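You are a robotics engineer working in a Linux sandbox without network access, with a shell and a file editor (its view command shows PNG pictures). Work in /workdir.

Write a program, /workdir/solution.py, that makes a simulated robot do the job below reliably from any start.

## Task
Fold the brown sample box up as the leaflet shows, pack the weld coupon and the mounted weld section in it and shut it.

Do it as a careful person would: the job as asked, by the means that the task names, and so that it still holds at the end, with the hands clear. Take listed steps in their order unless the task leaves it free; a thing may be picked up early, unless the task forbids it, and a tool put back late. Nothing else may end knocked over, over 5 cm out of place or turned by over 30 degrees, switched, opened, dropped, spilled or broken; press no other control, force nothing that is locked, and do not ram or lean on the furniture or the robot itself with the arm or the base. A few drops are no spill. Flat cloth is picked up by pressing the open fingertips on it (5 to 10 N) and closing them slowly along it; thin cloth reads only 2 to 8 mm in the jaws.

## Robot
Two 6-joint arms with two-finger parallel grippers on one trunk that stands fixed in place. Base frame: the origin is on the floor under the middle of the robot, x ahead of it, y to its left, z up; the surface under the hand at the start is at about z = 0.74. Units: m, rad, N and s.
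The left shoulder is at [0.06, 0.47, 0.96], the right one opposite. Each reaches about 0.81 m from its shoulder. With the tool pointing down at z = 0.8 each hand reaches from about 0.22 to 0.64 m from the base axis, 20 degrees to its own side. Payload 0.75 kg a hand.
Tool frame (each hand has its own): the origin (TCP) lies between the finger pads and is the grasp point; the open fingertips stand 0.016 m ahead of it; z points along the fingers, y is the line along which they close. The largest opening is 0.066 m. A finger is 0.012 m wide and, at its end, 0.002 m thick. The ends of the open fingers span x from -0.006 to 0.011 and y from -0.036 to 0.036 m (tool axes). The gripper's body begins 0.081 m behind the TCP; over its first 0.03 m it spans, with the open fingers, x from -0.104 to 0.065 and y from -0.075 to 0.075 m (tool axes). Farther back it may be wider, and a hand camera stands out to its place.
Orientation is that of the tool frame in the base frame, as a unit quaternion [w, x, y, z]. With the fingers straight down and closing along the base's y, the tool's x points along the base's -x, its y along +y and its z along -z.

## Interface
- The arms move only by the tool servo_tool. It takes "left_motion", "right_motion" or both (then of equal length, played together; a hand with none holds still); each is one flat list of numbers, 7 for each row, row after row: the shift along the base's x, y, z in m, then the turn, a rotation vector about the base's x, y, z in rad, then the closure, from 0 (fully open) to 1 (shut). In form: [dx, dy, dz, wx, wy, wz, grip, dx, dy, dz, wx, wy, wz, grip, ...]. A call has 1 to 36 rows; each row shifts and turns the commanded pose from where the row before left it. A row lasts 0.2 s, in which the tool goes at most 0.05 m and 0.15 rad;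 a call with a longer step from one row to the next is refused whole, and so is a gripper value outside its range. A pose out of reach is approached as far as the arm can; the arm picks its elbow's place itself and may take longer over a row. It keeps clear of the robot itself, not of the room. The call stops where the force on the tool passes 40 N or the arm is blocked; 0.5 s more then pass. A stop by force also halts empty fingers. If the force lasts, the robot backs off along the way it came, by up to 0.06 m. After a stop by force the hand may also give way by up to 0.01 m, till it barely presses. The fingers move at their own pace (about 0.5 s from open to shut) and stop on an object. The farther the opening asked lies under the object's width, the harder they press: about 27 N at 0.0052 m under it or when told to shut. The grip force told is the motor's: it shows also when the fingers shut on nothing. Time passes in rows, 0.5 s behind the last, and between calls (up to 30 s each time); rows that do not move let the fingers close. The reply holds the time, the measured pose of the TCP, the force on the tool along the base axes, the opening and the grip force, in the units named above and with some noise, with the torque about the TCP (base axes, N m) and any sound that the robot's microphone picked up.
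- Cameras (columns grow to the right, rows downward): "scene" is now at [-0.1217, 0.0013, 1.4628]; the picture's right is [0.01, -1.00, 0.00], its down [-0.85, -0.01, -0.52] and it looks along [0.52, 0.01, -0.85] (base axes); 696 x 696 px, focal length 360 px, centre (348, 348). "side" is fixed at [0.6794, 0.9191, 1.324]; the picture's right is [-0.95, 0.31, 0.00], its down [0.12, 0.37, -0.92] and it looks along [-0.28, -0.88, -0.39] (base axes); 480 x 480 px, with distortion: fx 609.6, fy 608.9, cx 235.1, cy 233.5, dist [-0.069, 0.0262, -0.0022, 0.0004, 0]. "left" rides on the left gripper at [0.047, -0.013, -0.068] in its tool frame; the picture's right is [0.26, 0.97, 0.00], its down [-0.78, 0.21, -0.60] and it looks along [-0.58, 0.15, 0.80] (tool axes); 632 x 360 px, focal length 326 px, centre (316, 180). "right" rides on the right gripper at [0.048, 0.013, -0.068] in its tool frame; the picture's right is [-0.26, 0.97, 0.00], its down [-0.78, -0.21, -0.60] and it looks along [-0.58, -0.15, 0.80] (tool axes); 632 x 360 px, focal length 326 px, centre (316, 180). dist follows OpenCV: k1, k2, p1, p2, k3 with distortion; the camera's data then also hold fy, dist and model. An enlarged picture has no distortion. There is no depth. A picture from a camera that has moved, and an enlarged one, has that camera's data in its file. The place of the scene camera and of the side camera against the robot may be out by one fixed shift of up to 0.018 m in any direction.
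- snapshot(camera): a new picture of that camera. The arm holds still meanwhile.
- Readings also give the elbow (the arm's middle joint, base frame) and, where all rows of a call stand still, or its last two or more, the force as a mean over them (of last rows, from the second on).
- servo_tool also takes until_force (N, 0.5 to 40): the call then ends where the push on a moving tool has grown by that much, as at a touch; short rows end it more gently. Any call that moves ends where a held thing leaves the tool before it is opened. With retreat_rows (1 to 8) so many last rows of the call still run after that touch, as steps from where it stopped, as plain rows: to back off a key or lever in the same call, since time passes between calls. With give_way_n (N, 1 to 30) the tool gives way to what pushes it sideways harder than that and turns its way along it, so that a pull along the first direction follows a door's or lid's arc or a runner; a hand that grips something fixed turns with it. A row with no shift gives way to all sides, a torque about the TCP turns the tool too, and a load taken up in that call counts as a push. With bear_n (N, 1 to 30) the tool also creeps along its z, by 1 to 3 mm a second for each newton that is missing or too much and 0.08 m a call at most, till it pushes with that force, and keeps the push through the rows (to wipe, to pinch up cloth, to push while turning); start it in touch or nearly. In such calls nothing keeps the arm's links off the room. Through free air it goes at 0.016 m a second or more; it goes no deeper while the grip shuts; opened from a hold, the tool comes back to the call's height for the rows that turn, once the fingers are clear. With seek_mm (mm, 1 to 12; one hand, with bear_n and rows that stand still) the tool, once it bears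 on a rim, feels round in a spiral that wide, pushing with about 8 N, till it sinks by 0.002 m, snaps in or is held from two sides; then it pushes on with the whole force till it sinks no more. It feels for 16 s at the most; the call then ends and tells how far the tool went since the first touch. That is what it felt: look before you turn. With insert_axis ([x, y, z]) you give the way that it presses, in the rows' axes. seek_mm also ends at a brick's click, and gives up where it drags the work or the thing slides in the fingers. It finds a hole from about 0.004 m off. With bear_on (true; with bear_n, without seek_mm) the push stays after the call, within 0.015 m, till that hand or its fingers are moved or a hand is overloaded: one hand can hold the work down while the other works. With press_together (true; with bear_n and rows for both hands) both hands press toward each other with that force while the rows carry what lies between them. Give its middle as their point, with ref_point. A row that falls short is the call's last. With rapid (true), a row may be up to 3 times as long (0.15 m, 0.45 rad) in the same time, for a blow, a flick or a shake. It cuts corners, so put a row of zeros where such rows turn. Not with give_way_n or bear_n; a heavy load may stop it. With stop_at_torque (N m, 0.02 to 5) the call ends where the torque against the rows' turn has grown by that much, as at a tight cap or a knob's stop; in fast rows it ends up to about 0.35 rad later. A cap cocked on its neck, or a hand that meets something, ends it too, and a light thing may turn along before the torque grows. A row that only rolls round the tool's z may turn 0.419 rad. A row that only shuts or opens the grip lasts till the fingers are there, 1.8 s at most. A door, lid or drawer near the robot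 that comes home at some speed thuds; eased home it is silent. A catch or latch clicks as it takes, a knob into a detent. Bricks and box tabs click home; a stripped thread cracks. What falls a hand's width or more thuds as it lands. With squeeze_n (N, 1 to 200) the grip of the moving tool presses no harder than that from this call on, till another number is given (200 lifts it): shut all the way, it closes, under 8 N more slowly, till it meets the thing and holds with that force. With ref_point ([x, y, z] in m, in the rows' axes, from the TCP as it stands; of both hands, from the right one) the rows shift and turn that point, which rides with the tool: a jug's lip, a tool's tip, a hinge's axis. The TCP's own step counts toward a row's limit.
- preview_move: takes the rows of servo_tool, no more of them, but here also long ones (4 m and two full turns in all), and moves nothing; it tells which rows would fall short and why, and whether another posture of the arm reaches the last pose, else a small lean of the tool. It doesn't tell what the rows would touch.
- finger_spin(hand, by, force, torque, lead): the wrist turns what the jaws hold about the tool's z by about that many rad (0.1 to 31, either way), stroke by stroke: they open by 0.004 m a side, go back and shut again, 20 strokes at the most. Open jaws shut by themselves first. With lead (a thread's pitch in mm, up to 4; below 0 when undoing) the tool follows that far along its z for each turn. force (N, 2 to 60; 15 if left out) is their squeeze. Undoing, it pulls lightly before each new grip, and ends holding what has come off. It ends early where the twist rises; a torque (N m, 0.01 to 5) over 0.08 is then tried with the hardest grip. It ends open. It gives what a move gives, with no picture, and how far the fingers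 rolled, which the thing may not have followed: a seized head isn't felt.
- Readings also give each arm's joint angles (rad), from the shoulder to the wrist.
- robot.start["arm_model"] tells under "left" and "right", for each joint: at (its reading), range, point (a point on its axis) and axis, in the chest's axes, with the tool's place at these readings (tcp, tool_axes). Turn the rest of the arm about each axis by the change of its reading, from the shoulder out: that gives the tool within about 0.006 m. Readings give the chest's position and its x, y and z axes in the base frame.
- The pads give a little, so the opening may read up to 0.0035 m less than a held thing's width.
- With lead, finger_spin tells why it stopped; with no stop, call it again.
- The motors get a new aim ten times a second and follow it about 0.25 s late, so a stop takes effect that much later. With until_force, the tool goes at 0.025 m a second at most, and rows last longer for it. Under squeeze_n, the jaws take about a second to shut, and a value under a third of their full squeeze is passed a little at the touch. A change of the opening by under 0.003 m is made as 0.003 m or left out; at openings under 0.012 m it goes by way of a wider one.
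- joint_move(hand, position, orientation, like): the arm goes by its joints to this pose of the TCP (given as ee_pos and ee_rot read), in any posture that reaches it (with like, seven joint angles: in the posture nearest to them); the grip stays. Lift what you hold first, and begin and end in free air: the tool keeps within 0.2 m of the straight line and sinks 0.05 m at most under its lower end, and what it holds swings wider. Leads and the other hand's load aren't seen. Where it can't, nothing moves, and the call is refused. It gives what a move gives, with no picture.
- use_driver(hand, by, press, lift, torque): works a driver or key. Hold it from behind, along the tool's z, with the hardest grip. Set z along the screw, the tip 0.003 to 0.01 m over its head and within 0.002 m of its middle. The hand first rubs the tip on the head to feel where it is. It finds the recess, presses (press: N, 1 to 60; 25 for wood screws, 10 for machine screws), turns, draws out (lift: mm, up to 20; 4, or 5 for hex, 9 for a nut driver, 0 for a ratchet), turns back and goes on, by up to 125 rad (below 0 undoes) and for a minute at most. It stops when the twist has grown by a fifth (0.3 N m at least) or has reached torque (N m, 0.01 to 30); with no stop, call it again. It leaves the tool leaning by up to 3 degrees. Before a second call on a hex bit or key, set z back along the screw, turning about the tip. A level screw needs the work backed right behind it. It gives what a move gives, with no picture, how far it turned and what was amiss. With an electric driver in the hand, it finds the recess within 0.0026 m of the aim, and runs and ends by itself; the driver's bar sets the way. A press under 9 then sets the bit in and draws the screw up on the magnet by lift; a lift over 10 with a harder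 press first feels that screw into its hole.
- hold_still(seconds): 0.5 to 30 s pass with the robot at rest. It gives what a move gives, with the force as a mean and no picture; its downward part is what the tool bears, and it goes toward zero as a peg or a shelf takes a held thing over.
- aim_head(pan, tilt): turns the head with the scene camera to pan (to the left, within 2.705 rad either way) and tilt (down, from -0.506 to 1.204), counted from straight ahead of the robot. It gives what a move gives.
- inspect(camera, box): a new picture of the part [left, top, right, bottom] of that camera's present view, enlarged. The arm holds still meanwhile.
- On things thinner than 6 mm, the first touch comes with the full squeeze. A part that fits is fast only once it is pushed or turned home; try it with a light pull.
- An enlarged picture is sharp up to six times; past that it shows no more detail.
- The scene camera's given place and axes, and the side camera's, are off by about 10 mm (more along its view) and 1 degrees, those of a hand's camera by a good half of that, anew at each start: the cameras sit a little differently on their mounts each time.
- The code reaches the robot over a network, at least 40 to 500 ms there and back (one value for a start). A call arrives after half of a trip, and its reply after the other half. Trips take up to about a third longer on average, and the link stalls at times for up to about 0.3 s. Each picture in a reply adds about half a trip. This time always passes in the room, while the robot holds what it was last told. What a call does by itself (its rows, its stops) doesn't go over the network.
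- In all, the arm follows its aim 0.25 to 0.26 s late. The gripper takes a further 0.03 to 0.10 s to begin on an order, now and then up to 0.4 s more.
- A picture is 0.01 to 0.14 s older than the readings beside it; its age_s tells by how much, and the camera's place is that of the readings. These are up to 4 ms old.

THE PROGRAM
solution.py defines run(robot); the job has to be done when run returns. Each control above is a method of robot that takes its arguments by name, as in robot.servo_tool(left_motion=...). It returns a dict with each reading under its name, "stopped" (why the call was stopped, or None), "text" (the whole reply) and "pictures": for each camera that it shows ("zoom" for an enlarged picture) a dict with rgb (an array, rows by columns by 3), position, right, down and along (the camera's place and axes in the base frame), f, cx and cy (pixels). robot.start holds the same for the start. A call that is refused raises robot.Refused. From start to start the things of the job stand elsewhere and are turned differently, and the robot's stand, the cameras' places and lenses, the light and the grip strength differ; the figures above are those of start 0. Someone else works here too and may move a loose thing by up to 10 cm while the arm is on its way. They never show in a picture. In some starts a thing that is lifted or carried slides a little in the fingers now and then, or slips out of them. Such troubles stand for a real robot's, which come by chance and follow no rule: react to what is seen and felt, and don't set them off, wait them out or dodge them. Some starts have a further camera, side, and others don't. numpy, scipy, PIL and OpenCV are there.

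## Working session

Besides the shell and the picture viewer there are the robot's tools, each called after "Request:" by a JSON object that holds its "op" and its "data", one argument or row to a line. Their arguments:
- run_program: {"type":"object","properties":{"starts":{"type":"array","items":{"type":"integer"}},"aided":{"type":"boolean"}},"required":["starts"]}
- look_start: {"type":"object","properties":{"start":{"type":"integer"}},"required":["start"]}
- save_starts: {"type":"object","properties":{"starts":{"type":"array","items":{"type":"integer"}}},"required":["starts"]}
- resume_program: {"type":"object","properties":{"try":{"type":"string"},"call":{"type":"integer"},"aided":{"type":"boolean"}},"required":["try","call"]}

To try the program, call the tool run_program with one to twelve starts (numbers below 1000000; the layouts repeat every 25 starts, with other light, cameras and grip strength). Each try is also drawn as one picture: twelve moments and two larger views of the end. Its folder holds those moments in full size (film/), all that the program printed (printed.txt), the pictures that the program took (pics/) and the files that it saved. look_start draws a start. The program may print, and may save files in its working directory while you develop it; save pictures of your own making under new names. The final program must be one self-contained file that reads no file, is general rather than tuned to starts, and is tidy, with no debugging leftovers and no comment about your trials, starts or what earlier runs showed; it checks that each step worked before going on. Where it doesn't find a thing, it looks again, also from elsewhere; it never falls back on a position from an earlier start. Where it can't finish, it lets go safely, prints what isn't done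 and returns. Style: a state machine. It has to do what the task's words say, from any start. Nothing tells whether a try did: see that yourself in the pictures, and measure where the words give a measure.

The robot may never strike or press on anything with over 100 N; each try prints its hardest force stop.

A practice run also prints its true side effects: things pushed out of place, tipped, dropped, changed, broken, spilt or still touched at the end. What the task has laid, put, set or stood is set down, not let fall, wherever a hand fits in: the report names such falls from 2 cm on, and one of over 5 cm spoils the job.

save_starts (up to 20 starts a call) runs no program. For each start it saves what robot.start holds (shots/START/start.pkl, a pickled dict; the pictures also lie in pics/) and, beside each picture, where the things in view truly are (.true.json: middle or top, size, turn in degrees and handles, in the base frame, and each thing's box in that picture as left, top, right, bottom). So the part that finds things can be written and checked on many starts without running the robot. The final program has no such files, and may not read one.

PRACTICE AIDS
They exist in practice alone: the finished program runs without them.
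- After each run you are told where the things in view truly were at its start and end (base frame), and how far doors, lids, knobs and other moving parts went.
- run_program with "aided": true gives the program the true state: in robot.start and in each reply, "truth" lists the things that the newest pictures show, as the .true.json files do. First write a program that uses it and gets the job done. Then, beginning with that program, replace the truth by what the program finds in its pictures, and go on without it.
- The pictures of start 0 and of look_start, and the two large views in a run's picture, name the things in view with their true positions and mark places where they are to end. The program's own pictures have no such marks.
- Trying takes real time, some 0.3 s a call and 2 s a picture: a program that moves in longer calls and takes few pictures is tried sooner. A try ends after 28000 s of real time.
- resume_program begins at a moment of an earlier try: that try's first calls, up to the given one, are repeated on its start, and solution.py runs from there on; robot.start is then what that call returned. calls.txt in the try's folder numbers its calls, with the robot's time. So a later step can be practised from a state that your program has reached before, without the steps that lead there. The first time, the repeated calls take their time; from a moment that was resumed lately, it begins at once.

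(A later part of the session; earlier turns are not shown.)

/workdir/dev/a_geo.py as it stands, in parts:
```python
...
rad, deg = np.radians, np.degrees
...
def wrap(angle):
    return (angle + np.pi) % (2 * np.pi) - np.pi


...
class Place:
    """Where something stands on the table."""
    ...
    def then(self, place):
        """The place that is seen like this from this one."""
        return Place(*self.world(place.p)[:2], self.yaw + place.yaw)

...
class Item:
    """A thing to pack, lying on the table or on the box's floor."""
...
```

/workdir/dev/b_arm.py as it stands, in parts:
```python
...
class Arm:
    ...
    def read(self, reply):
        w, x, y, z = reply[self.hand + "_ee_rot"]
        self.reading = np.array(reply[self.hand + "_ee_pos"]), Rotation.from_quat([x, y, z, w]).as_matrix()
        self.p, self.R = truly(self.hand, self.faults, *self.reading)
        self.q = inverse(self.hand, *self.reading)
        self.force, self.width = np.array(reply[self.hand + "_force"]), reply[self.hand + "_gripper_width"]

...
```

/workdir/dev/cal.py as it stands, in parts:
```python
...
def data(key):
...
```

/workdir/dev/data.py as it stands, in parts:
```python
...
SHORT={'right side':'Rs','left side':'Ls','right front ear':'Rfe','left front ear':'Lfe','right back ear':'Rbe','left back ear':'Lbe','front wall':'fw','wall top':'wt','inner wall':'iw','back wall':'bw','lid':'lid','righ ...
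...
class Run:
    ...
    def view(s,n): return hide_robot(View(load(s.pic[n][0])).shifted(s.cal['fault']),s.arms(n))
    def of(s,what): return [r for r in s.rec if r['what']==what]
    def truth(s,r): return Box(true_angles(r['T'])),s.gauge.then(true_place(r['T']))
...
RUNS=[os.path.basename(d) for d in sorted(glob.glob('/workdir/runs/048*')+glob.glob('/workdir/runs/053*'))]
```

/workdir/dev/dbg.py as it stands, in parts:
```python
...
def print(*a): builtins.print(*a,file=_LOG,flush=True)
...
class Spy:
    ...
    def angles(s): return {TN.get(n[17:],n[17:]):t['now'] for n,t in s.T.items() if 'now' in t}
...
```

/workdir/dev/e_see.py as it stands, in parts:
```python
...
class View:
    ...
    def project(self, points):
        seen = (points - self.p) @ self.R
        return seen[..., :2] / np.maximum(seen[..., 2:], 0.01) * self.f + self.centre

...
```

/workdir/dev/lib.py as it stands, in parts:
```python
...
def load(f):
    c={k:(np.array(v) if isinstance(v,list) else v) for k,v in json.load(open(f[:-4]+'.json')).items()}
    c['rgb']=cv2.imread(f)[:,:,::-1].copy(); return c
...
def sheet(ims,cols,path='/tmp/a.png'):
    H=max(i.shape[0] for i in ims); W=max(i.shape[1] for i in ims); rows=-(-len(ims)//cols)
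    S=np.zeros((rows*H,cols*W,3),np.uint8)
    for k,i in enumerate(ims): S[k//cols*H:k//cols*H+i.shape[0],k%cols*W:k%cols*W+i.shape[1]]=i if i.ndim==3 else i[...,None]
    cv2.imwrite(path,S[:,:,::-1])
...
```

```bash
cd /workdir/dev; sed -n 330,660p d_ops.py
```

```text
        super().__init__(box.creased(name, top), Choices(workers, boxes, touched), pressing(routes, [box, rocked, boxes[-1]]),
                         (([0, 1, -2], slice(None)), (slice(0, -2), [2])))

    def place(self, angle, along):
        return self.down.folded({self.name: angle}).point(self.name, self.panel.at(self.radius, along, -0.0024))

    def perform(self, hands, hand, worker, holder):
        helper, out = other(hand), self.panel.out
        hands.move({helper: [dict(to=holder.path[0] + UP * 0.012), dict(to=holder.path[1], step=0.008)]})
        hands.settle(helper, tries=1)
        hands.touch({hand: worker.path[0]})
        level = UP * (hands.arms[hand].tip[2] - worker.path[0][2])
        outside, under = worker.path[:2] + level
        hands.move({hand: [dict(to=outside + UP * 0.002, heading=UP), dict(to=under + UP * 0.002, step=0.008)]})
        hands.settle(hand, within=0.0015, tries=1)
        hands.move({hand: [dict(to=under, push=-6 * UP, rows=2)]})
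        if not self.on_lid:
            hands.move({helper: [dict(to=holder.path[0], step=0.008), dict(to=holder.path[0] + UP * 0.035),
                                 dict(to=holder.path[2] + UP * 0.07)]})
        hands.press(helper, holder.path[2], 26)

        def waypoint(angle, load):
            normal = rad(max(angle, 85 - worker.lean))
            force = load * CREASE * self.panel.width / self.radius
            return dict(to=self.place(angle, worker.along) + level, push=force * (UP * np.cos(normal) - out * np.sin(normal)), rows=2)

        hands.sweep(hand, waypoint, np.linspace(0, self.top, 8), self.hold, self.top * 0.45)
        hands.let_go(hand, by=out * 0.02)
        hands.let_go(helper, by=holder.path[0] - holder.path[2] + UP * 0.01 if self.on_lid else UP * 0.02)


class FoldEar(Job):
    """Pinches the ear of a standing side and turns it round its crease, into the box."""

    GRIP = 0.5

    def __init__(self, box, name, top):
        self.name, panel = name, PANELS[name]
        inward, along = -PANELS[panel.parent].out, -panel.out
        self.angles = np.linspace(box.angles[name], top, 9)
        boxes = [box] + [box.folded({panel.parent: 88, name: a}) for a in self.angles]
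        middle = panel.at(0.039) + inward * 0.0005
        path = [b.point(name, middle) for b in boxes]
        frames = np.array([b.frame(name)[0] for b in boxes])
        workers = [Stroke(frames @ frame(inward + panel.out * np.tan(rad(skew)), side * UP), 0, [self.GRIP] + [1.0] * len(self.angles),
                          path, (skew / 20) ** 2) for skew in (0, 10, -10, 20, -20) for side in (-1, 1)]
        routes = [(np.array([inward * x + along * y + spot(0, 0)]), (x / 0.12) ** 2 + (y / 0.15) ** 2)
                  for x in (0, 0.045) for y in (-0.02, 0.02, 0.06)]
        super().__init__(box.creased(name, top).folded({panel.parent: 88}),
                         Choices(workers, boxes, (name, panel.parent)), pressing(routes, boxes[-1:]))

    def perform(self, hands, hand, worker, holder):
        hands.press(other(hand), holder.path[0], 14)
        hands.pinch(hand, worker.path[0])
        way = [dict(to=to, R=R) for to, R in zip(worker.path[1:], worker.turns[1:])]
        hands.move({hand: way})
        hands.wait(4)
        back = [w for w, angle in zip(way, self.angles) if angle > 0.5 * self.angles[-1]]
        hands.move({hand: back[::-1] + [dict(grip=self.GRIP, rows=2)]})
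        hands.let_go(*HANDS)


class RollFront(Job):
    """Pushes the front wall upright, rolls the inner wall over the ears and pinches it home."""

    name, GRIP = "inner wall", 0.15
    # The leading fingertip's y and z and the opening, in mm; the push inward and downward, in N.
    ROLL = ((-78, 66, 56, 6, 1), (-68, 62, 56, 7, 4), (-57, 58, 56, 6, 6), (-51, 45, 56, 3, 7), (-46, 40, 36, 6, 9), (-48, 28, 33, 4, 9))

    def __init__(self, box):
        panel, now = PANELS["inner wall"], box.angles["wall top"] + box.angles["inner wall"]
        rising = [box.folded({"front wall": a}) for a in np.linspace(min(box.angles["front wall"] + 25, 80), 90, 3)]
        pushed = panel.at(np.interp(now, (5, 30), (0.024, 0.006)), 0, -CARD / 2)
        arc = np.array([b.point("inner wall", pushed) for b in rising])
        edge = box.point("inner wall", panel.at(panel.length))
        start = np.array([0, box.cloud()[:, 1].min() - 0.022, min(edge[2] - 0.02, arc[0, 2])])
        path = np.array([start, *arc, *(spot(0, y, z) for y, z, *_ in self.ROLL[2:4])])
        workers = [Stroke(frame(turn(1, rad(skew)) @ -UP, np.array([0.0, side, 0.0])), side, self.GRIP, path + [x, 0, 0],
                          (skew / 25) ** 2 + (x / 0.04) ** 2) for x in (-0.02, 0, 0.02) for skew in (0, 14, -14, 28, -28) for side in (-1, 1)]
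        routes = [(np.array([spot(x, y)]), (x / 80) ** 2 + ((y - 50) / 80) ** 2) for x in (-30, 0, 30) for y in (50, 100)]
        boxes = [box, *rising, *(rising[-1].folded({"wall top": top, "inner wall": 14}) for top in (65, 92))]
        front = ("front wall", "wall top", "inner wall", "right front ear", "left front ear")
        super().__init__(box.folded(dict.fromkeys((*front, "right side", "left side"), 90)),
                         Choices(workers, boxes, front), pressing(routes, boxes[-2:-1]))

    def perform(self, hands, hand, worker, holder):
        arm, helper, x = hands.arms[hand], other(hand), worker.path[0][0] / MM
        hands.press(helper, holder.path[0], 22)
        hands.move({hand: [dict(to=worker.path[0], step=0.025)]})
        hands.settle(hand, within=0.002, tries=1)
        hands.move({hand: [dict(to=to, push=np.array([0, 3.0, 0]), rows=2) for to in worker.path[1:4]]})
        for y, z, gap, inward, down in self.ROLL:
            grip = 1 - gap * MM / OPENING
            to = spot(x, y, z) + worker.R @ (arm.point - fingertip(worker.side, grip))
            hands.move({hand: [dict(to=to, grip=grip, push=np.array([0.0, inward, -down]), rows=3)]})
            arm.correct(0.5)
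        if arm.error[2] > 0.012:
            raise Trouble("the inner wall does not go down behind the ears")
        arm.point, arm.bias, low = TIP, np.zeros(6), spot(x, -78, 6)
        hands.move({hand: [dict(to=low + [0, 0.007, 0], grip=0.55, push=-9 * UP, rows=6)], helper: [dict(push=-16 * UP, rows=2)]})
        if arm.error[2] > 0:
            hands.move({hand: [dict(push=-18 * UP, rows=3)]})
        hands.move({hand: [dict(push=np.zeros(3), heading=UP, rows=2), dict(to=low, grip=1.0, rows=5)]})
        for _ in range(3):
            for lean in (13, -5):
                hands.move({hand: [dict(R=turn(0, rad(lean)) @ frame(worker.R[:, 2] * [1, 0, 1], worker.R[:, 1] * [0, 1, 0]), rows=4)]})
            if arm.width < 0.0105:
                break
        hands.move({hand: [dict(grip=0.7, rows=6), dict(grip=0.1, rows=3)]})
        hands.let_go(*HANDS)

    def give_up(self, hands, plan):
        hands.move({plan.hand: [dict(grip=0.0, rows=3)]})
        hands.let_go(plan.hand, by=UP * 0.07)
        hands.let_go(other(plan.hand))


class Crimp(Job):
    """Pushes a panel that already stands farther over, so that it springs back less."""

    def __init__(self, box, name, top, hold=8):
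        self.name, self.hold, panel = name, hold, PANELS[name]
        self.panel, self.radius = panel, panel.length - 0.013
        self.down = box.rocked(box.angles["lid"] + box.angles["back wall"]) if panel.parent == "lid" else box
        self.angles = np.linspace(box.angles[name], top, 5)
        boxes = [self.down.folded({name: a}) for a in (self.angles[0], *self.angles)]
        workers = []
        for along in panel.rim + np.array([0, -0.18, 0.18]) * panel.width:
            arc, cost = [self.place(a, along) for a in self.angles], ((along - panel.rim) / 0.06) ** 2
            workers += [Stroke(R, 0, 1.0, [arc[0] + panel.out * 0.022, *arc], cost + 3 * (0.6 + R[:, 2] @ panel.out) ** 2, along=along)
                        for R in PRESSING if R[:, 2] @ panel.out < -0.2]
        routes = [(np.array([b.point(panel.parent, at) for b in (box, self.down)]), ((a - 0.015) / 0.07) ** 2 + (k / 0.07) ** 2)
                  for a in (0.015, -0.03) for k in (-0.035, 0, 0.035)
                  for at in [PANELS[panel.parent].corners.mean(0) + UP * CARD / 2 + panel.out * a + panel.axis * k]]
        touched = (name, *(n for n, p in PANELS.items() if p.parent == name))
        super().__init__(box.creased(name, top), Choices(workers, boxes, touched), pressing(routes, [box, boxes[-1]]))

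    def place(self, angle, along):
        return self.down.folded({self.name: angle}).point(self.name, self.panel.at(self.radius, along, -0.004))

    def perform(self, hands, hand, worker, holder):
        helper, out = other(hand), self.panel.out
        hands.move({helper: [dict(to=holder.path[0] + UP * 0.012)]})
        hands.press(helper, holder.path[1], 26)
        hands.move({hand: [dict(to=worker.path[0], step=0.03)]})
        hands.settle(hand, within=0.002, tries=1)

        def waypoint(angle, load):
            force = load * CREASE * self.panel.width / self.radius * min(1, (angle - self.angles[0]) / 40)
            return dict(to=self.place(angle, worker.along), push=force * (UP * np.cos(rad(angle)) - out * np.sin(rad(angle))), rows=2)

        hands.sweep(hand, waypoint, self.angles, self.hold, self.angles[-1] * 0.55)
        hands.let_go(hand, by=out * 0.02)
        hands.let_go(helper, by=holder.path[0] - holder.path[1] + UP * 0.015)


class CreaseBack(Job):
    """Pins the back wall to the table and tips the tray up by one side, which folds the back wall's crease."""

    name, GRIP, TOP = "back wall", 0.4, 55

    def __init__(self, box):
        angles = np.r_[0, np.linspace(0, self.TOP, 6), 0.4 * self.TOP]
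        boxes = [box] + [box.tipped(a) for a in angles[1:]]
        self.turns = turn(0, -rad(angles))
        workers = []
        for name, y, first, swing in product(("left side", "right side"), (-0.04, -0.02), (40, 30, 20), (self.TOP, 40)):
            side, R = PANELS[name], box.frame(name)[0]
            path = [b.point(name, side.at(0.026) + [0, y, 0]) for b in boxes]
            leans = turn(0, rad(first - angles * swing / self.TOP))
            workers += [Stroke(leans @ frame(-R @ side.out, k * R[:, 2]), 0, [self.GRIP] + [1.0] * 6 + [self.GRIP], path,
                               (y + 0.04) * 8 + (self.TOP - swing) / 30) for k in (-1, 1)]
        routes = [(np.array([spot(x, 116)]), (x / 40) ** 2) for x in (-15, 0, 15)]
        super().__init__(box.folded({"back wall": 21}), Choices(workers, boxes, ("left side", "right side")),
                         pressing(routes, [boxes[-2]]), ((slice(0, -2), [0]),))

    def perform(self, hands, hand, worker, holder):
        hands.press(other(hand), holder.path[0], 20)
        hands.pinch(hand, worker.path[0])
        way = [dict(to=to, R=R, step=0.015, push=2.5 * T[:, 2]) for to, R, T in zip(worker.path, worker.turns, self.turns)]
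        hands.move({hand: way[2:-1]}, holding=True)
        hands.wait(8)
        hands.move({hand: [*way[-3:3:-1], dict(way[-1], push=np.zeros(3))]}, holding=True)
        hands.let_go(other(hand), by=UP * 0.035)
        hands.move({hand: [dict(way[1], push=np.zeros(3)), dict(grip=self.GRIP, rows=2)],
                    other(hand): [dict(to=holder.path[0] + [0, -0.01, 0.08], rows=5)]})
        hands.let_go(hand)


class Shut(Job):
    """One open hand strokes the lid over and ends astride its crease; the other holds the front wall, then tucks the flap in."""

    STAGES = ((43, 40, 0.11), (43, 42, 0.046), (59, 43, 0.046), (74, 44, 0.046), (87, 46, 0.046), (90, 54, 0.046), (90, 70, 0.046))
    name, ASTRIDE = "shut", (71, 81, 88)

    def __init__(self, box):
        now, lid, flap = (box.angles["back wall"], box.angles["lid"]), PANELS["lid"], PANELS["flap"]
        stages = [stage for stage in self.STAGES if sum(stage[:2]) > sum(now) + 8]
        boxes = [box, box] + [box.folded({"back wall": back, "lid": angle}) for back, angle, _ in stages]
        boxes += [box.folded({"back wall": 90, "lid": angle, "flap": box.angles["flap"] if angle < 75 else 92}) for angle in self.ASTRIDE]
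        workers = []
        for R, along in product(any_roll(tool_directions((22, 30, 38)), 15), (-0.025, 0, 0.025)):
            side = np.sign(R[2, 1]) or 1
            behind = -side * OPENING * R[:, 1]
            if behind[1] > 0.046 and 0.028 < -behind[2] < 0.043 and R[1, 2] < -0.25:
                radii = [stage[2] for stage in stages] + [(behind[1] - 0.001) / np.sin(rad(angle)) for angle in self.ASTRIDE]
                edge = box.point("lid", lid.at(lid.length, along)) - UP * 0.03
                path = [edge + [0, 0.04, 0], edge + [0, 0.005, 0]]
                path += [b.point("lid", lid.at(r, along, -0.003)) for b, r in zip(boxes[2:], radii)]
                workers.append(Stroke(R, side, 0.0, path, (along / 0.05) ** 2 + (behind[0] / 0.03) ** 2))
        ajar, half, shut = boxes[-3:]
        self.folds = np.linspace(box.angles["flap"], 108, 5)
        tuckers = []
        for x in (-0.03, 0, 0.03):
            arc = [ajar.folded({"flap": angle}).point("flap", flap.at(0.026, x, -0.003)) for angle in self.folds]
            path = [spot(x / MM, -58, 46), spot(x / MM, -135, 66), arc[0] + [0, -0.012, 0.022], *arc, spot(x / MM, arc[-1][1] / MM, 56),
                    spot(x / MM, -95, 62), half.point("lid", lid.at(0.14, x, -0.025)), shut.point("lid", lid.at(0.138, x, -0.002))]
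            tuckers += [Stroke(R, 0, 1.0, path, (x / 0.06) ** 2 + 4 * (0.83 - R[1, 2]))
                        for R in any_roll(tool_directions((50, 56), 15)) if R[1, 2] > 0.7]
        super().__init__(box.folded({"back wall": 88, "lid": 93, "flap": 86}), Choices(workers, boxes, ("lid", "flap", "back wall"), True),
                         Choices(tuckers, [boxes[-5], boxes[-4], *[ajar] * 6, half, half, half, shut],
                                 ("front wall", "wall top", "inner wall", "flap", "lid")), ((slice(-6, -2), slice(0, -2)),))

    def perform(self, hands, hand, worker, holder):
        helper, forward = other(hand), np.array([0.0, -1.0, 0.0])
        hands.press(helper, holder.path[0], 20)
        hands.move({hand: [dict(to=worker.path[0], step=0.03)]})
        hands.settle(hand, within=0.003, tries=1)
        for to in worker.path[1:-4]:
            hands.move({hand: [dict(to=to, step=0.015)]})
        hands.let_go(helper, by=0.008 * forward + UP * 0.016)
        hands.move({helper: [dict(to=holder.path[1], step=0.02)]})
        hands.move({hand: [dict(to=to, step=0.005, push=-3.5 * UP) for to in worker.path[-4:-2]]})
        hands.move({helper: [dict(to=holder.path[2] + 0.03 * forward, step=0.02), dict(to=holder.path[2], step=0.015)]})
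        hands.settle(*HANDS, within=0.0015, tries=1)
        for to, load in zip(holder.path[3:8], (0, 1, 3, 5, 6)):
            hands.move({helper: [dict(to=to, rows=3, push=-load * forward)], hand: [dict(push=0.7 * load * forward - 3.5 * UP, rows=3)]})
        hands.move({helper: [dict(to=holder.path[8], rows=5)], hand: [dict(to=worker.path[-2], push=4 * forward - 8 * UP, rows=5)]})
        hands.move({helper: [dict(to=holder.path[9], push=np.zeros(3), rows=3)], hand: [dict(push=-8 * UP, rows=3)]})
        hands.move({helper: [dict(to=holder.path[10] + 0.03 * forward, step=0.02), dict(to=holder.path[10], step=0.02)]})
        hands.move({helper: [dict(to=holder.path[11], step=0.008), dict(push=-15 * UP, rows=3)]})
        hands.wait(8)
        hands.let_go(hand, by=UP * 0.03 - 0.01 * forward)
        hands.let_go(helper)
        hands.wait(3)


class Transfer(Job):
    """Picks an item up and sets it down at one of these targets: places in the box's frame, each with a cost."""

    def __init__(self, box, item, targets, base):
        self.name, self.item, self.base = item.name, item, base
        self.grip, self.targets = 0.2 if item.round else 0.36, [place for place, _ in targets]
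        turns = product(range(0, 360, 30), [0]) if item.round else product((0, 180), (0, 15, -15, 30, -30))
        self.grasps = [(turn(2, rad(yaw)) @ turn(1, rad(tilt)) @ frame(-UP, np.array([0.0, 1.0, 0.0])), turn(2, rad(skew)),
                        (tilt / 30) ** 2 + (skew / 20) ** 2) for yaw, skew in turns for tilt in (0, 15, -15, 30, -30, 40, -40)]
        super().__init__(box, Choices((Stroke(place.R @ R, 0, self.grip, [place.p + UP * (base + 0.006 + overhang(R, 0, 0))], cost)
                                       for R, *_ in self.grasps for place, cost in targets), [box], ("floor",)))

    def plan(self, room, place, limit=WORST):
        best, source, picks, puts = Plan(), place.of(self.item.place), None, self.workers
        standing, room = self.standing(room, place) if self.base > TABLE else 0, self.room(room)
        for hand in HANDS if standing < limit else ():
            putting = puts.costs(hand, [place], room, limit - standing)[0].reshape(-1, len(self.targets)) + standing
            if putting.min() >= limit:
                continue
            picks = picks or Choices((Stroke(source.R @ skew @ R, 0, 0.0, [source.p + UP * (self.item.base + 0.006 + overhang(R, 0, 0))], cost)
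                                      for R, skew, cost in self.grasps), [self.outcome], ("floor",))
            total = picks.costs(hand, [place], room)[0][:, None] + putting
            while total.min() < limit:
                i, k = np.unravel_index(total.argmin(), total.shape)
                j = i * len(self.targets) + k
                if not picks.checked[i]:
                    total[i] += picks.check_box(i)
                elif not puts.checked[j]:
                    total[i, k] += puts.check_box(j)
                else:
                    limit = total[i, k]
                    best = Plan(limit, hand, picks.strokes[i])
                    best.worker.put, best.target = puts.strokes[j], Item(self.name, place.then(self.targets[k]), self.base)
        return best

    def room(self, room):
        return room.without(self.item.solid)

    def holds(self, arm):
        return arm.grip > 0.9 and arm.width > 0.012

    def perform(self, hands, hand, worker, holder):
        hands.move({hand: [dict(to=worker.path[0] + UP * 0.03), dict(to=worker.path[0] + UP * 0.004, step=0.012)]})
        hands.settle(hand, within=0.002, tries=2)
        hands.move({hand: [dict(to=worker.path[0], step=0.004), dict(grip=1.0, rows=5)]})
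        if not self.holds(hands.arms[hand]):
            raise Trouble(f"the {self.name} is not in the jaws")
        self.set_down(hands, hand, worker.put)

    def set_down(self, hands, hand, stroke):
        hands.ferry(hand, stroke)
        hands.settle(hand, within=0.002, tries=1)
        hands.touch({hand: stroke.path[0]})
        if not self.holds(hands.arms[hand]):
            raise Trouble(f"the {self.name} slipped out of the jaws")
        hands.move({hand: [dict(grip=stroke.grip, rows=3)]})
        hands.let_go(hand)

    def give_up(self, hands, plan):
        if self.holds(hands.arms[plan.hand]):
            self.set_down(hands, plan.hand, plan.worker)
        else:
            hands.let_go(plan.hand)


def packing(box, item):
    """Sets an item on one half of the box's floor, clear of where the flap and the wings come down and of what lies there already."""
    targets = []
    for yaw, x, y in product(rad(np.arange(0, 360, 30)), (-1, 1), (-1, 1)):
        half = Item(item.name, Place(0, 0, yaw)).corners.max(0) + 0.004 * item.round
        place = Place(x * (0.068 - half[0]), 0.006 + y * (0.05 - half[1]), yaw)
        if all(Item(item.name, place).solid.distance(points).min() > 0.008 for points in box.load):
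            targets.append((place, 0.3 * (y < 0)))
    return Transfer(box, item, targets or [(Place(), 0)], TABLE + CARD)
```

```bash
cd /workdir/dev; cat lib.py; cat > t_chg.py <<'E'
exec(open('/workdir/dev/data.py').read())
for name in sys.argv[1:]:
    name=[r for r in RUNS if r.endswith(name)][-1] if not name.startswith('0') else name
    R=Run(name); print(name)
    for k,r in enumerate(R.of('box')):
        tb,tP=R.truth(r); b,a=r['before'],r['after']; way=[Place(*p) for p in r['way']]; d=way[-1].of(tP)
        print(' ',k,r['n'],'exp',' '.join(f'{SHORT[n]}={a[n]:.0f}' for n in CREASES if abs(a[n]-b[n])>1e-6),'| got',' '.join(f'{SHORT[n]}:{b[n]:.0f}>{tb.angles[n]:.0f}' for n in CREASES if abs(tb.angles[n]-b[n])>1.5),f'| off {np.hypot(*d.p[:2])*1000:.0f},{deg(wrap(d.yaw)):.0f}',len(way) if len(way)>1 else '', 'tilt',r['T']['brown sample box']['tilt'])
E
python3 t_chg.py 053_start22 053_start17
```

```text
import sys,os,json,glob,pickle
os.environ.setdefault('OMP_NUM_THREADS','1')
for _f in os.environ.get('LIB','a_geo.py b_arm.py c_plan.py d_ops.py').split():
    exec(compile(open('/workdir/dev/'+_f).read(),_f,'exec'))
np.set_printoptions(precision=3,suppress=True,linewidth=200)
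def load(f):
    c={k:(np.array(v) if isinstance(v,list) else v) for k,v in json.load(open(f[:-4]+'.json')).items()}
    c['rgb']=cv2.imread(f)[:,:,::-1].copy(); return c
def proj(c,P):
    d=np.asarray(P,float)-c['position']; z=d@c['along']
    return np.stack([c['cx']+c['f']*(d@c['right'])/z,c['cy']+c.get('fy',c['f'])*(d@c['down'])/z],-1)
def readlog(run):
    out=[]
    with open(f'{run}/log.pkl','rb') as f:
        while True:
            try: out.append(pickle.load(f))
            except EOFError: return out
def pose_of(d,h):
    w,x,y,z=d[h+'_ee_rot']; return np.array(d[h+'_ee_pos']),Rotation.from_quat([x,y,z,w]).as_matrix()
def sheet(ims,cols,path='/tmp/a.png'):
    H=max(i.shape[0] for i in ims); W=max(i.shape[1] for i in ims); rows=-(-len(ims)//cols)
    S=np.zeros((rows*H,cols*W,3),np.uint8)
    for k,i in enumerate(ims): S[k//cols*H:k//cols*H+i.shape[0],k%cols*W:k%cols*W+i.shape[1]]=i if i.ndim==3 else i[...,None]
    cv2.imwrite(path,S[:,:,::-1])
def shots(run):
    """(log entry with accumulated truth under 'T', picture) for each picture taken"""
    F=[f for f in sorted(glob.glob(f'{run}/pics/*.png'),key=lambda f:int(os.path.basename(f).split('_')[0])) if not os.path.basename(f).startswith('000')]
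    T={}; D=[]; last={}
    for d in readlog(run):
        last.update({k:v for k,v in d.items() if k.startswith(('left_','right_'))}); d.update(last)
        for t in d.get('truth',[]): T[t['name']]=t
        d['T']=dict(T)
        if d['pics'] and d['call']!='start': D.append(d)
    return list(zip(D,F[-len(D):]))
053_start22
  0 65 exp  | got  | off 0,0  tilt 0
  1 82 exp  | got  | off 13,-3 4 tilt 0
  2 110 exp lid=20 | got lid:0>22 | off 4,-0  tilt 0
  3 120 exp  | got  | off 0,0  tilt 0
  4 139 exp  | got  | off 0,0  tilt 0
  5 158 exp  | got  | off 0,0  tilt 0
  6 174 exp  | got  | off 17,-2 6 tilt 0
  7 212 exp Ls=83 | got lid:22>20 Ls:0>85 Lfe:0>-9 Lbe:0>-9 | off 4,-0  tilt 0
  8 222 exp  | got  | off 2,-0 4 tilt 0
  9 233 exp  | got  | off 5,-1 4 tilt 0
  10 245 exp  | got Ls:84>82 | off 3,-0 2 tilt 0
  11 282 exp Rs=83 | got Rs:1>88 Rfe:0>-16 Rbe:0>-16 | off 4,0  tilt 0
  12 300 exp Rfe=92 | got Rfe:-16>91 | off 3,-1  tilt 0
  13 310 exp  | got  | off 2,-0 5 tilt 0
  14 329 exp Ls=88 Lfe=92 | got Ls:82>86 Lfe:-9>92 | off 1,1  tilt 0
  15 366 exp fw=47 | got fw:0>45 | off 2,-0  tilt 0
  16 395 exp fw=90 wt=90 iw=90 Rs=90 Rfe=90 Ls=90 Lfe=90 | got fw:45>90 wt:1>77 iw:1>102 Rs:87>90 Ls:86>89 Lfe:92>90 | off 2,-2  tilt 0
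  17 406 exp  | got  | off 4,1 4 tilt 0
  18 427 exp Ls=88 Lbe=92 | got Lbe:-8>85 | off 2,-1  tilt 0
  19 439 exp  | got  | off 4,0 16 tilt 0
  20 450 exp  | got  | off 2,-0 5 tilt 0
  21 468 exp Rs=88 Rbe=92 | got Rbe:-16>86 | off 1,1  tilt 0
  22 478 exp  | got  | off 2,-0 4 tilt 0
  23 515 exp Rw=90 | got lid:21>18 Rw:0>99 | off 4,-2  tilt 0
  24 529 exp fl=67 | got  | off 2,-1  tilt 0
  25 543 exp fl=67 | got  | off 0,-0  tilt 0
  26 577 exp fl=67 | got fl:1>63 | off 5,-1  tilt 0
  27 588 exp  | got  | off 2,-0 9 tilt 0
  28 621 exp Lw=90 | got Lw:1>98 | off 8,2  tilt 0
  29 632 exp  | got  | off 1,-0 4 tilt 0
  30 656 exp bw=21 | got bw:-1>24 lid:20>22 | off 1,4  tilt 0
  31 666 exp  | got  | off 1,0 7 tilt 0
  32 686 exp  | got  | off 1,-0  tilt 0
  33 707 exp  | got  | off 0,0  tilt 0
  34 747 exp bw=88 lid=93 fl=86 | got wt:79>92 iw:100>87 bw:23>88 lid:22>95 fl:63>85 Rbe:86>89 Lbe:84>89 | off 11,1  tilt 0
  35 752 exp  | got  | off 0,0  tilt 0
053_start17
  0 66 exp  | got  | off 0,0  tilt 0
  1 83 exp  | got  | off 22,-3 6 tilt 0
  2 113 exp lid=20 | got lid:0>22 | off 4,1  tilt 0
  3 129 exp  | got  | off 0,0  tilt 0
  4 145 exp  | got  | off 25,10 4 tilt 0
  5 161 exp  | got  | off 18,7 2 tilt 0
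  6 177 exp  | got  | off 11,5 2 tilt 0
  7 214 exp Rs=83 | got Rs:0>85 Rfe:0>-9 Rbe:0>-9 | off 4,1  tilt 0
  8 225 exp  | got  | off 1,0 17 tilt 0
  9 263 exp Ls=83 | got Ls:1>88 Lfe:0>-17 Lbe:1>-17 | off 3,-1  tilt 0
  10 274 exp  | got  | off 1,0 3 tilt 0
  11 292 exp Rs=88 Rfe=92 | got Rs:84>86 Rfe:-9>90 | off 2,0  tilt 0
  12 303 exp  | got  | off 1,-0 5 tilt 0
  13 321 exp Ls=88 Lfe=92 | got Lfe:-17>90 | off 2,-0  tilt 0
  14 332 exp  | got  | off 1,0 4 tilt 0
  15 366 exp fw=47 | got fw:0>46 | off 0,-1  tilt 0
  16 394 exp fw=90 wt=90 iw=90 Rs=90 Rfe=90 Ls=90 Lfe=90 | got fw:46>90 wt:1>80 iw:1>100 Rs:85>89 Ls:87>90 | off 3,1  tilt 0
  17 406 exp  | got  | off 2,-0 18 tilt 0
  18 427 exp Ls=88 Lbe=92 | got Lbe:-17>84 | off 4,-2  tilt 0
  19 437 exp  | got  | off 1,0 15 tilt 0
  20 455 exp Rs=88 Rbe=92 | got Rbe:-8>87 | off 3,1  tilt 0
  21 466 exp  | got  | off 2,0 8 tilt 0
  22 500 exp Lw=90 | got lid:21>18 Lw:0>96 | off 3,1  tilt 0
  23 510 exp  | got  | off 3,0 3 tilt 0
  24 542 exp fl=67 | got fl:1>67 | off 3,2  tilt 0
  25 553 exp  | got  | off 1,1 11 tilt 0
  26 586 exp Rw=90 | got Rw:1>91 | off 1,1  tilt 0
  27 597 exp  | got  | off 1,0 2 tilt 0
  28 617 exp bw=21 | got bw:-1>12 | off 2,0  tilt 0
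  29 639 exp bw=21 | got bw:12>22 fl:67>64 | off 6,0  tilt 0
  30 658 exp  | got  | off 0,0  tilt 0
  31 669 exp  | got  | off 4,0 8 tilt 0
  32 690 exp  | got lid:22>23 fl:64>70 | off 11,5  tilt 0
  33 702 exp  | got  | off 1,-0 3 tilt 0
  34 742 exp bw=88 lid=93 fl=86 | got wt:80>92 iw:99>87 bw:21>88 lid:23>95 fl:70>85 Rbe:86>89 Lbe:84>89 | off 8,1  tilt 0
  35 747 exp  | got  | off 0,0  tilt 0
```

```bash
cd /workdir/dev; cat > t_v.py <<'E'
exec(open('/workdir/dev/data.py').read())
ims=[]
for name in RUNS:
    R=Run(name); I=R.of('item'); print(name,[(r['n'],r['name'][:5]) for r in I])
    for r in I[:2]:
        v=R.view(r['n']); im=np.uint8(np.clip(load(R.pic[r['n']][0])['rgb'],0,255)).copy()
        t=r['T'][r['name']]; P=R.gauge.then(Place(*t['centre'][:2],rad(t['yaw'])))
        for u in v.project(Item(r['name'],P).corners): cv2.circle(im,(int(u[0]),int(u[1])),2,(255,0,0),-1)
        ims.append(cv2.resize(im,(400,400),interpolation=cv2.INTER_AREA))
print(im.shape,v.f,t)
sheet(ims,4)
E
python3 t_v.py
```

```text
048_start14 []
048_start15 []
048_start2 []
048_start7 []
053_start15 [(68, 'mount'), (69, 'weld '), (597, 'weld '), (617, 'weld '), (630, 'mount'), (631, 'weld '), (671, 'mount'), (672, 'weld ')]
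053_start17 [(68, 'mount'), (69, 'weld '), (671, 'mount'), (692, 'mount'), (704, 'mount'), (705, 'weld '), (744, 'mount'), (745, 'weld ')]
053_start22 [(67, 'mount'), (68, 'weld '), (122, 'weld '), (160, 'mount'), (688, 'mount'), (709, 'weld '), (749, 'mount'), (750, 'weld ')]
053_start5 [(68, 'mount'), (69, 'weld '), (583, 'mount'), (595, 'mount'), (614, 'weld '), (626, 'mount'), (627, 'weld '), (666, 'mount'), (667, 'weld ')]
(696, 696, 3) 3488.4 {'name': 'weld coupon', 'centre': [0.464, 0.272, 0.749], 'size': [0.08, 0.042, 0.019], 'yaw': -8.0, 'tilt': 0, 'foot_top_z': [0.74, 0.759]}
```

View /tmp/a.png

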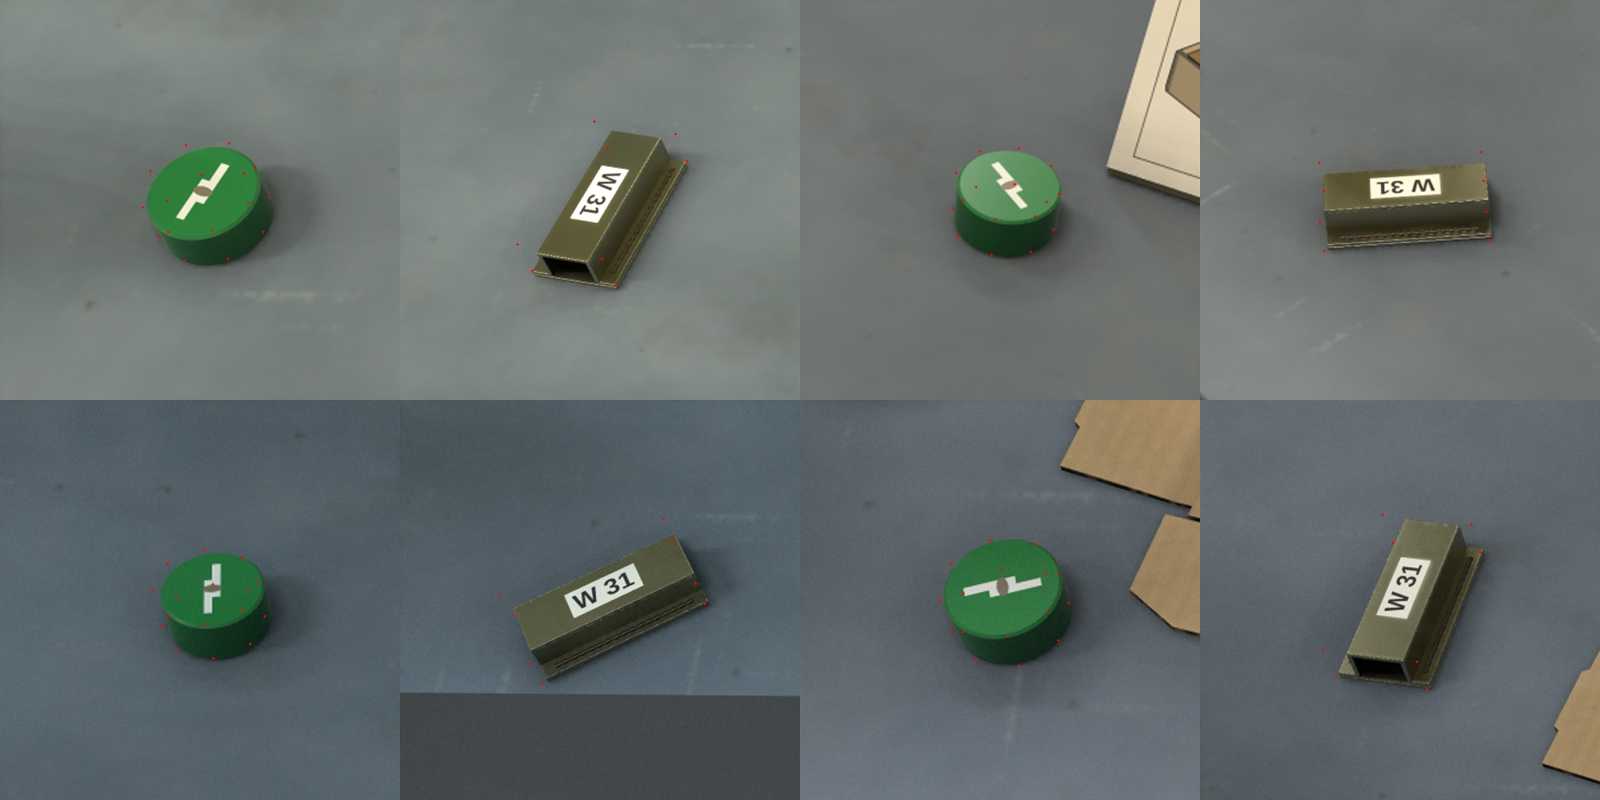

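```bash
cd /workdir/dev; cat ed.py g_cal.py; ls ../shots | head -50 | tr '\n' ' '; cat t_room.py
```

```text
def edit(f,*pairs):
    s=open('/workdir/dev/'+f).read()
    for a,b in pairs:
        assert a in s,(f,a); s=s.replace(a,b,1)
    open('/workdir/dev/'+f,'w').write(s)
def between(f,a,b,new):
    s=open('/workdir/dev/'+f).read(); i=s.index(a); j=s.index(b,i) if b else len(s)
    open('/workdir/dev/'+f,'w').write(s[:i]+new+s[j:])


# ---------------------------------------------------------------- calibrating cameras and arms on the flat blank

MOUNT_SPREAD = np.r_[[0.007] * 3, [rad(0.45)] * 3]
SCENE_SPREAD = np.r_[[0.014] * 3, [rad(1.0)] * 3]
FAULT_SPREAD = np.r_[rad([0.8, 1.3, 1.2, 2.0, 2.0, 3.0]), 0.006, 0.003, 0.003, rad([0.5, 0.5]), [0.0008] * 3, [rad(0.2)] * 3]
REPEATS_WITHIN = np.r_[[0.0004] * 3, [0.001] * 3]


def finger_mask(pictures):
    """The fingers are what stays dark in all of a hand camera's pictures."""
    grey = np.percentile([picture["rgb"].mean(2) for picture in pictures], 75, axis=0).astype(np.float32)
    grey = cv2.resize(grey, None, fx=2, fy=2)
    level = cv2.threshold(np.uint8(grey), 0, 1, cv2.THRESH_OTSU)[0]
    low, high = cv2.erode(grey, np.ones((15, 15))), cv2.dilate(grey, np.ones((15, 15)))
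    return np.uint8(np.where((low < level) & (high > 1.6 * low + 5), grey < (low + high) / 2, grey < min(level, 0.55 * np.percentile(grey, 70))))


def fit_mount(view, reading, mask):
    """The hand camera's place and axes in the tool's frame, from the outline of the open fingers."""
    p, R = (view.p - reading[0]) @ reading[1], reading[1].T @ view.R
    contours = sorted(cv2.findContours(mask, cv2.RETR_EXTERNAL, cv2.CHAIN_APPROX_NONE)[0], key=cv2.contourArea)[-2:]
    outlines = {}
    for side, contour in zip((-1, 1), sorted(contours, key=lambda c: c[:, 0, 0].mean())):
        uv = (contour[:, 0] + 0.5) / 2
        off_tip = np.linalg.norm(uv - uv[np.argmax(uv @ [-side, -1])], axis=1)
        hull = ConvexHull(uv[off_tip < 150]).equations
        outlines[side] = uv[(off_tip < 115) & ((uv @ hull[:, :2].T + hull[:, 2]).max(1) > -1.5)][::3]

    def misses(x):
        parts = [x / MOUNT_SPREAD]
        for side, uv in outlines.items():
            seen = (FINGER_END[side] - p - x[:3]) @ R @ rot(x[3:])
            hull = ConvexHull(seen[:, :2] / seen[:, 2:] * view.f + view.centre).equations
            parts.append((uv @ hull[:, :2].T + hull[:, 2]).max(1) + 0.25)
        return np.concatenate(parts)

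    fit = least_squares(misses, np.zeros(6), loss="soft_l1", x_scale=MOUNT_SPREAD)
    if len(outlines) < 2 or np.median(abs(fit.fun)) > 0.7:
        raise Trouble("a hand camera does not show its fingers clearly")
    return p + fit.x[:3], R @ rot(fit.x[3:])


def shift_onto_card(view, box, card, reach, scale=4):
    """By how many pixels the picture has the box away from where it is expected, and how well it fits there."""
    small = cv2.resize((card * (1 - view.hidden)).astype(np.float32), tuple(view.size // scale), interpolation=cv2.INTER_AREA)
    score = cv2.matchTemplate(silhouette(view, box, scale, reach), small, cv2.TM_CCORR)
    row, column = np.unravel_index(score.argmax(), score.shape)
    return reach - scale * np.array([column, row]), score.max()


def locate_camera(view, blank, reaches):
    """Moves the view's camera to where the blank's outline fits; returns how surely, and the share of the outline that fits."""
    moved, prior = np.zeros(6), np.diag(np.r_[[0.03] * 3, [0.08] * 3] ** -2.0)
    for reach in reaches:
        outline = Outline(view, blank)
        if len(outline.points) < 20:
            return np.zeros((6, 6)), 0
        miss, sure = outline.match(view, reach)
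        G = view.gradient(outline.points, outline.normal)
        J = -np.c_[G, np.cross(outline.points - view.p, G)]
        step, information = robust_step(J, miss, sure * outline.free, max(0.7, reach / 4), prior, moved)
        moved, view.p, view.R = moved + step, view.p + step[:3], rot(step[3:]) @ view.R
    return information - prior, np.mean((abs(miss - J @ step) < 1.5)[outline.free] & (sure[outline.free] > 0.3))


class Sighting:
    """One view of the flat blank, and what it tells of its camera's pose in the blank's frame."""

    def __init__(self, view, hand=None, reading=None, mount=None):
        self.view, self.hand, self.reading, self.mount = view, hand, reading, mount
        self.given, self.weight, self.found = (view.p, view.R), np.zeros((6, 6)), (view.p, view.R)

    def expected(self, x):
        if self.hand:
            p, R = truly(self.hand, faults_of(self.hand, x), *self.reading)
            p, R = p + R @ self.mount[0], R @ self.mount[1]
        else:
            p, R = self.given[0] + x[3:6], rot(x[6:9]) @ self.given[1]
        place = Place(*x[:3])
        return place.local(p), place.R.T @ R

    def measure(self, x, rough):
        view = self.view
        view.p, view.R = self.expected(x)
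        if rough and self.hand:
            shift = shift_onto_card(view, Box(), np.clip((view.warm - 0.07) / 0.05, -1, 1), 96)[0]
            view.R = view.R @ rot([shift[1] / view.f, -shift[0] / view.f, 0])
        information, self.fits = locate_camera(view, Box(), (24, 16, 16, 10, 10, 6, 4, 3, 3) if rough else (6, 4, 3, 3))
        information = information * (self.fits > 0.6) + np.eye(6)
        self.weight = np.linalg.cholesky(np.linalg.inv(np.linalg.inv(information) + np.diag(REPEATS_WITHIN ** 2))).T
        self.found = view.p, view.R

    def misses(self, x):
        p, R = self.expected(x)
        return self.weight @ np.r_[p - self.found[0], rotvec(R @ self.found[1].T)]


def faults_of(hand, x):
    return x[9:].reshape(2, -1)[HANDS.index(hand)]


def adjust(sightings, x):
    """The blank's place, the scene camera's fault and both arms' faults that agree best with all sightings."""
    spread = np.r_[1, 1, 1, SCENE_SPREAD, FAULT_SPREAD, FAULT_SPREAD]
    middle = np.r_[x[:3], np.zeros(len(x) - 3)]

    def misses(y):
        parts = [sighting.misses(y) for sighting in sightings]
        return np.concatenate([(y - middle) / spread, *(part / (1 + part @ part / 25) ** 0.35 for part in parts)])

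    return least_squares(misses, x, x_scale=np.minimum(spread, 0.02), max_nfev=20).x


def viewpoints(hand, place, room, count=8):
    """Postures, as unlike each other as may be, from which this hand's camera has a good view of the blank."""
    camera, sight = np.array([0.047, 0.0, -0.068]), unit([-0.43, 0.15 if hand == "left" else -0.15, 0.9])
    strokes = []
    for R, y, height in product(any_roll(tool_directions((0, 15, 30, 42), 30)), (-90, 40, 190), (0.1, 0.16)):
        way = R @ sight
        eye = spot(0, y) + way * (height + R[2] @ camera) / min(way[2], -0.1)
        if way[2] < -0.75 and place.world(np.array([eye, spot(0, y)]))[:, 0].min() > IN_SIGHT + 0.02:
            strokes.append(Stroke(R, 0, 0.0, [eye + R @ (TIP - camera)]))
    choices = Choices(strokes, [Box()], ())
    cost, q = choices.costs(hand, [place], room)
    if np.sum(cost < WORST) < count:
        raise Trouble(f"the {hand} hand cannot get a view of the blank")
    q = np.array([q[i][0, 0] for i in np.argsort(cost)[:max(count, np.sum(cost < 1.2))]])
    chosen = [q[0]]
    while len(chosen) < count:
        chosen.append(q[np.linalg.norm((q[:, None] - chosen) * [3, 3, 2, 1.5, 2, 1], axis=2).min(1).argmax()])
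    return sorted(chosen, key=lambda joints: joints[5])
0 1 10 11 12 13 14 15 16 17 18 19 2 20 21 22 23 24 3 4 5 6 7 8 9 import os; os.environ['LIB']='a_geo.py b_arm.py c_plan.py e_see.py f_room.py g_cal.py'
exec(open('/workdir/dev/lib.py').read())
import time
ims=[]; ROOMS={}
for s in range(25):
    st=pickle.load(open(f'/workdir/shots/{s}/start.pkl','rb')); V=View(st['pictures']['scene']); T={}
    for f in glob.glob(f'/workdir/shots/{s}/pics/*.true.json'):
        for t in json.load(open(f))['things']: T[t['name']]=t
    t0=time.process_time(); hide_robot(V,{h:Arm(h,st) for h in HANDS}); P=Plane(V); C=Colours(P)
    sc,pls=find_blank(P,C); x=np.r_[pls[0].p[:2],pls[0].yaw,np.zeros(40)]; S=Sighting(V); S.measure(x,False); S.measure(adjust([S],x),False)
    b=T['brown sample box']; pls=[Place(*b['centre'][:2],rad(b['yaw']))]; V.p,V.R=pls[0].world(V.p),pls[0].R@V.R; P=Plane(V); ls,lp=find_leaflet(P,C); cover(V.hidden,V,lp.world(LEAFLET)); E=find_table(Plane(V),C,pls[0]); b=T['brown sample box']
    print(s,'%.2f'%ls,end='; '); 0 and print(s,'%.2f %.2f'%(sc,ls),'span %.2f'%C.span,'%.2f'%S.fits,(lp.p[:2]*1000).round(),round(deg(lp.yaw)),len(E),'%.1fs'%(time.process_time()-t0))
    im=np.clip(P.rgb*(0.6+0.7*P.known[...,None]),0,255).astype(np.uint8); im[C.on_table(P)&P.known,2]=200
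    px=lambda p:np.int32(((np.array(p)[:,:2]-P.origin)/P.cell)[:,::-1])
    for p in PANELS.values(): cv2.polylines(im,[px(pls[0].world(p.corners))],True,(255,0,0))
    cv2.polylines(im,[px(lp.world(LEAFLET[[0,3,7,4]]))],True,(255,0,255))
    ins=np.uint8(Room(E).inside(P.xy)>0); cv2.drawContours(im,cv2.findContours(ins,0,1)[0],-1,(0,255,0))
    im=im[::-1,::-1][:,20:400].copy(); cv2.putText(im,str(s),(4,20),0,0.7,(255,255,0),2); ims.append(im); ROOMS[s]=(E,(*lp.p[:2],lp.yaw),T)
sheet(ims,5,'/tmp/b.png'); pickle.dump(ROOMS,open('/workdir/dev/rooms.pkl','wb'))
```

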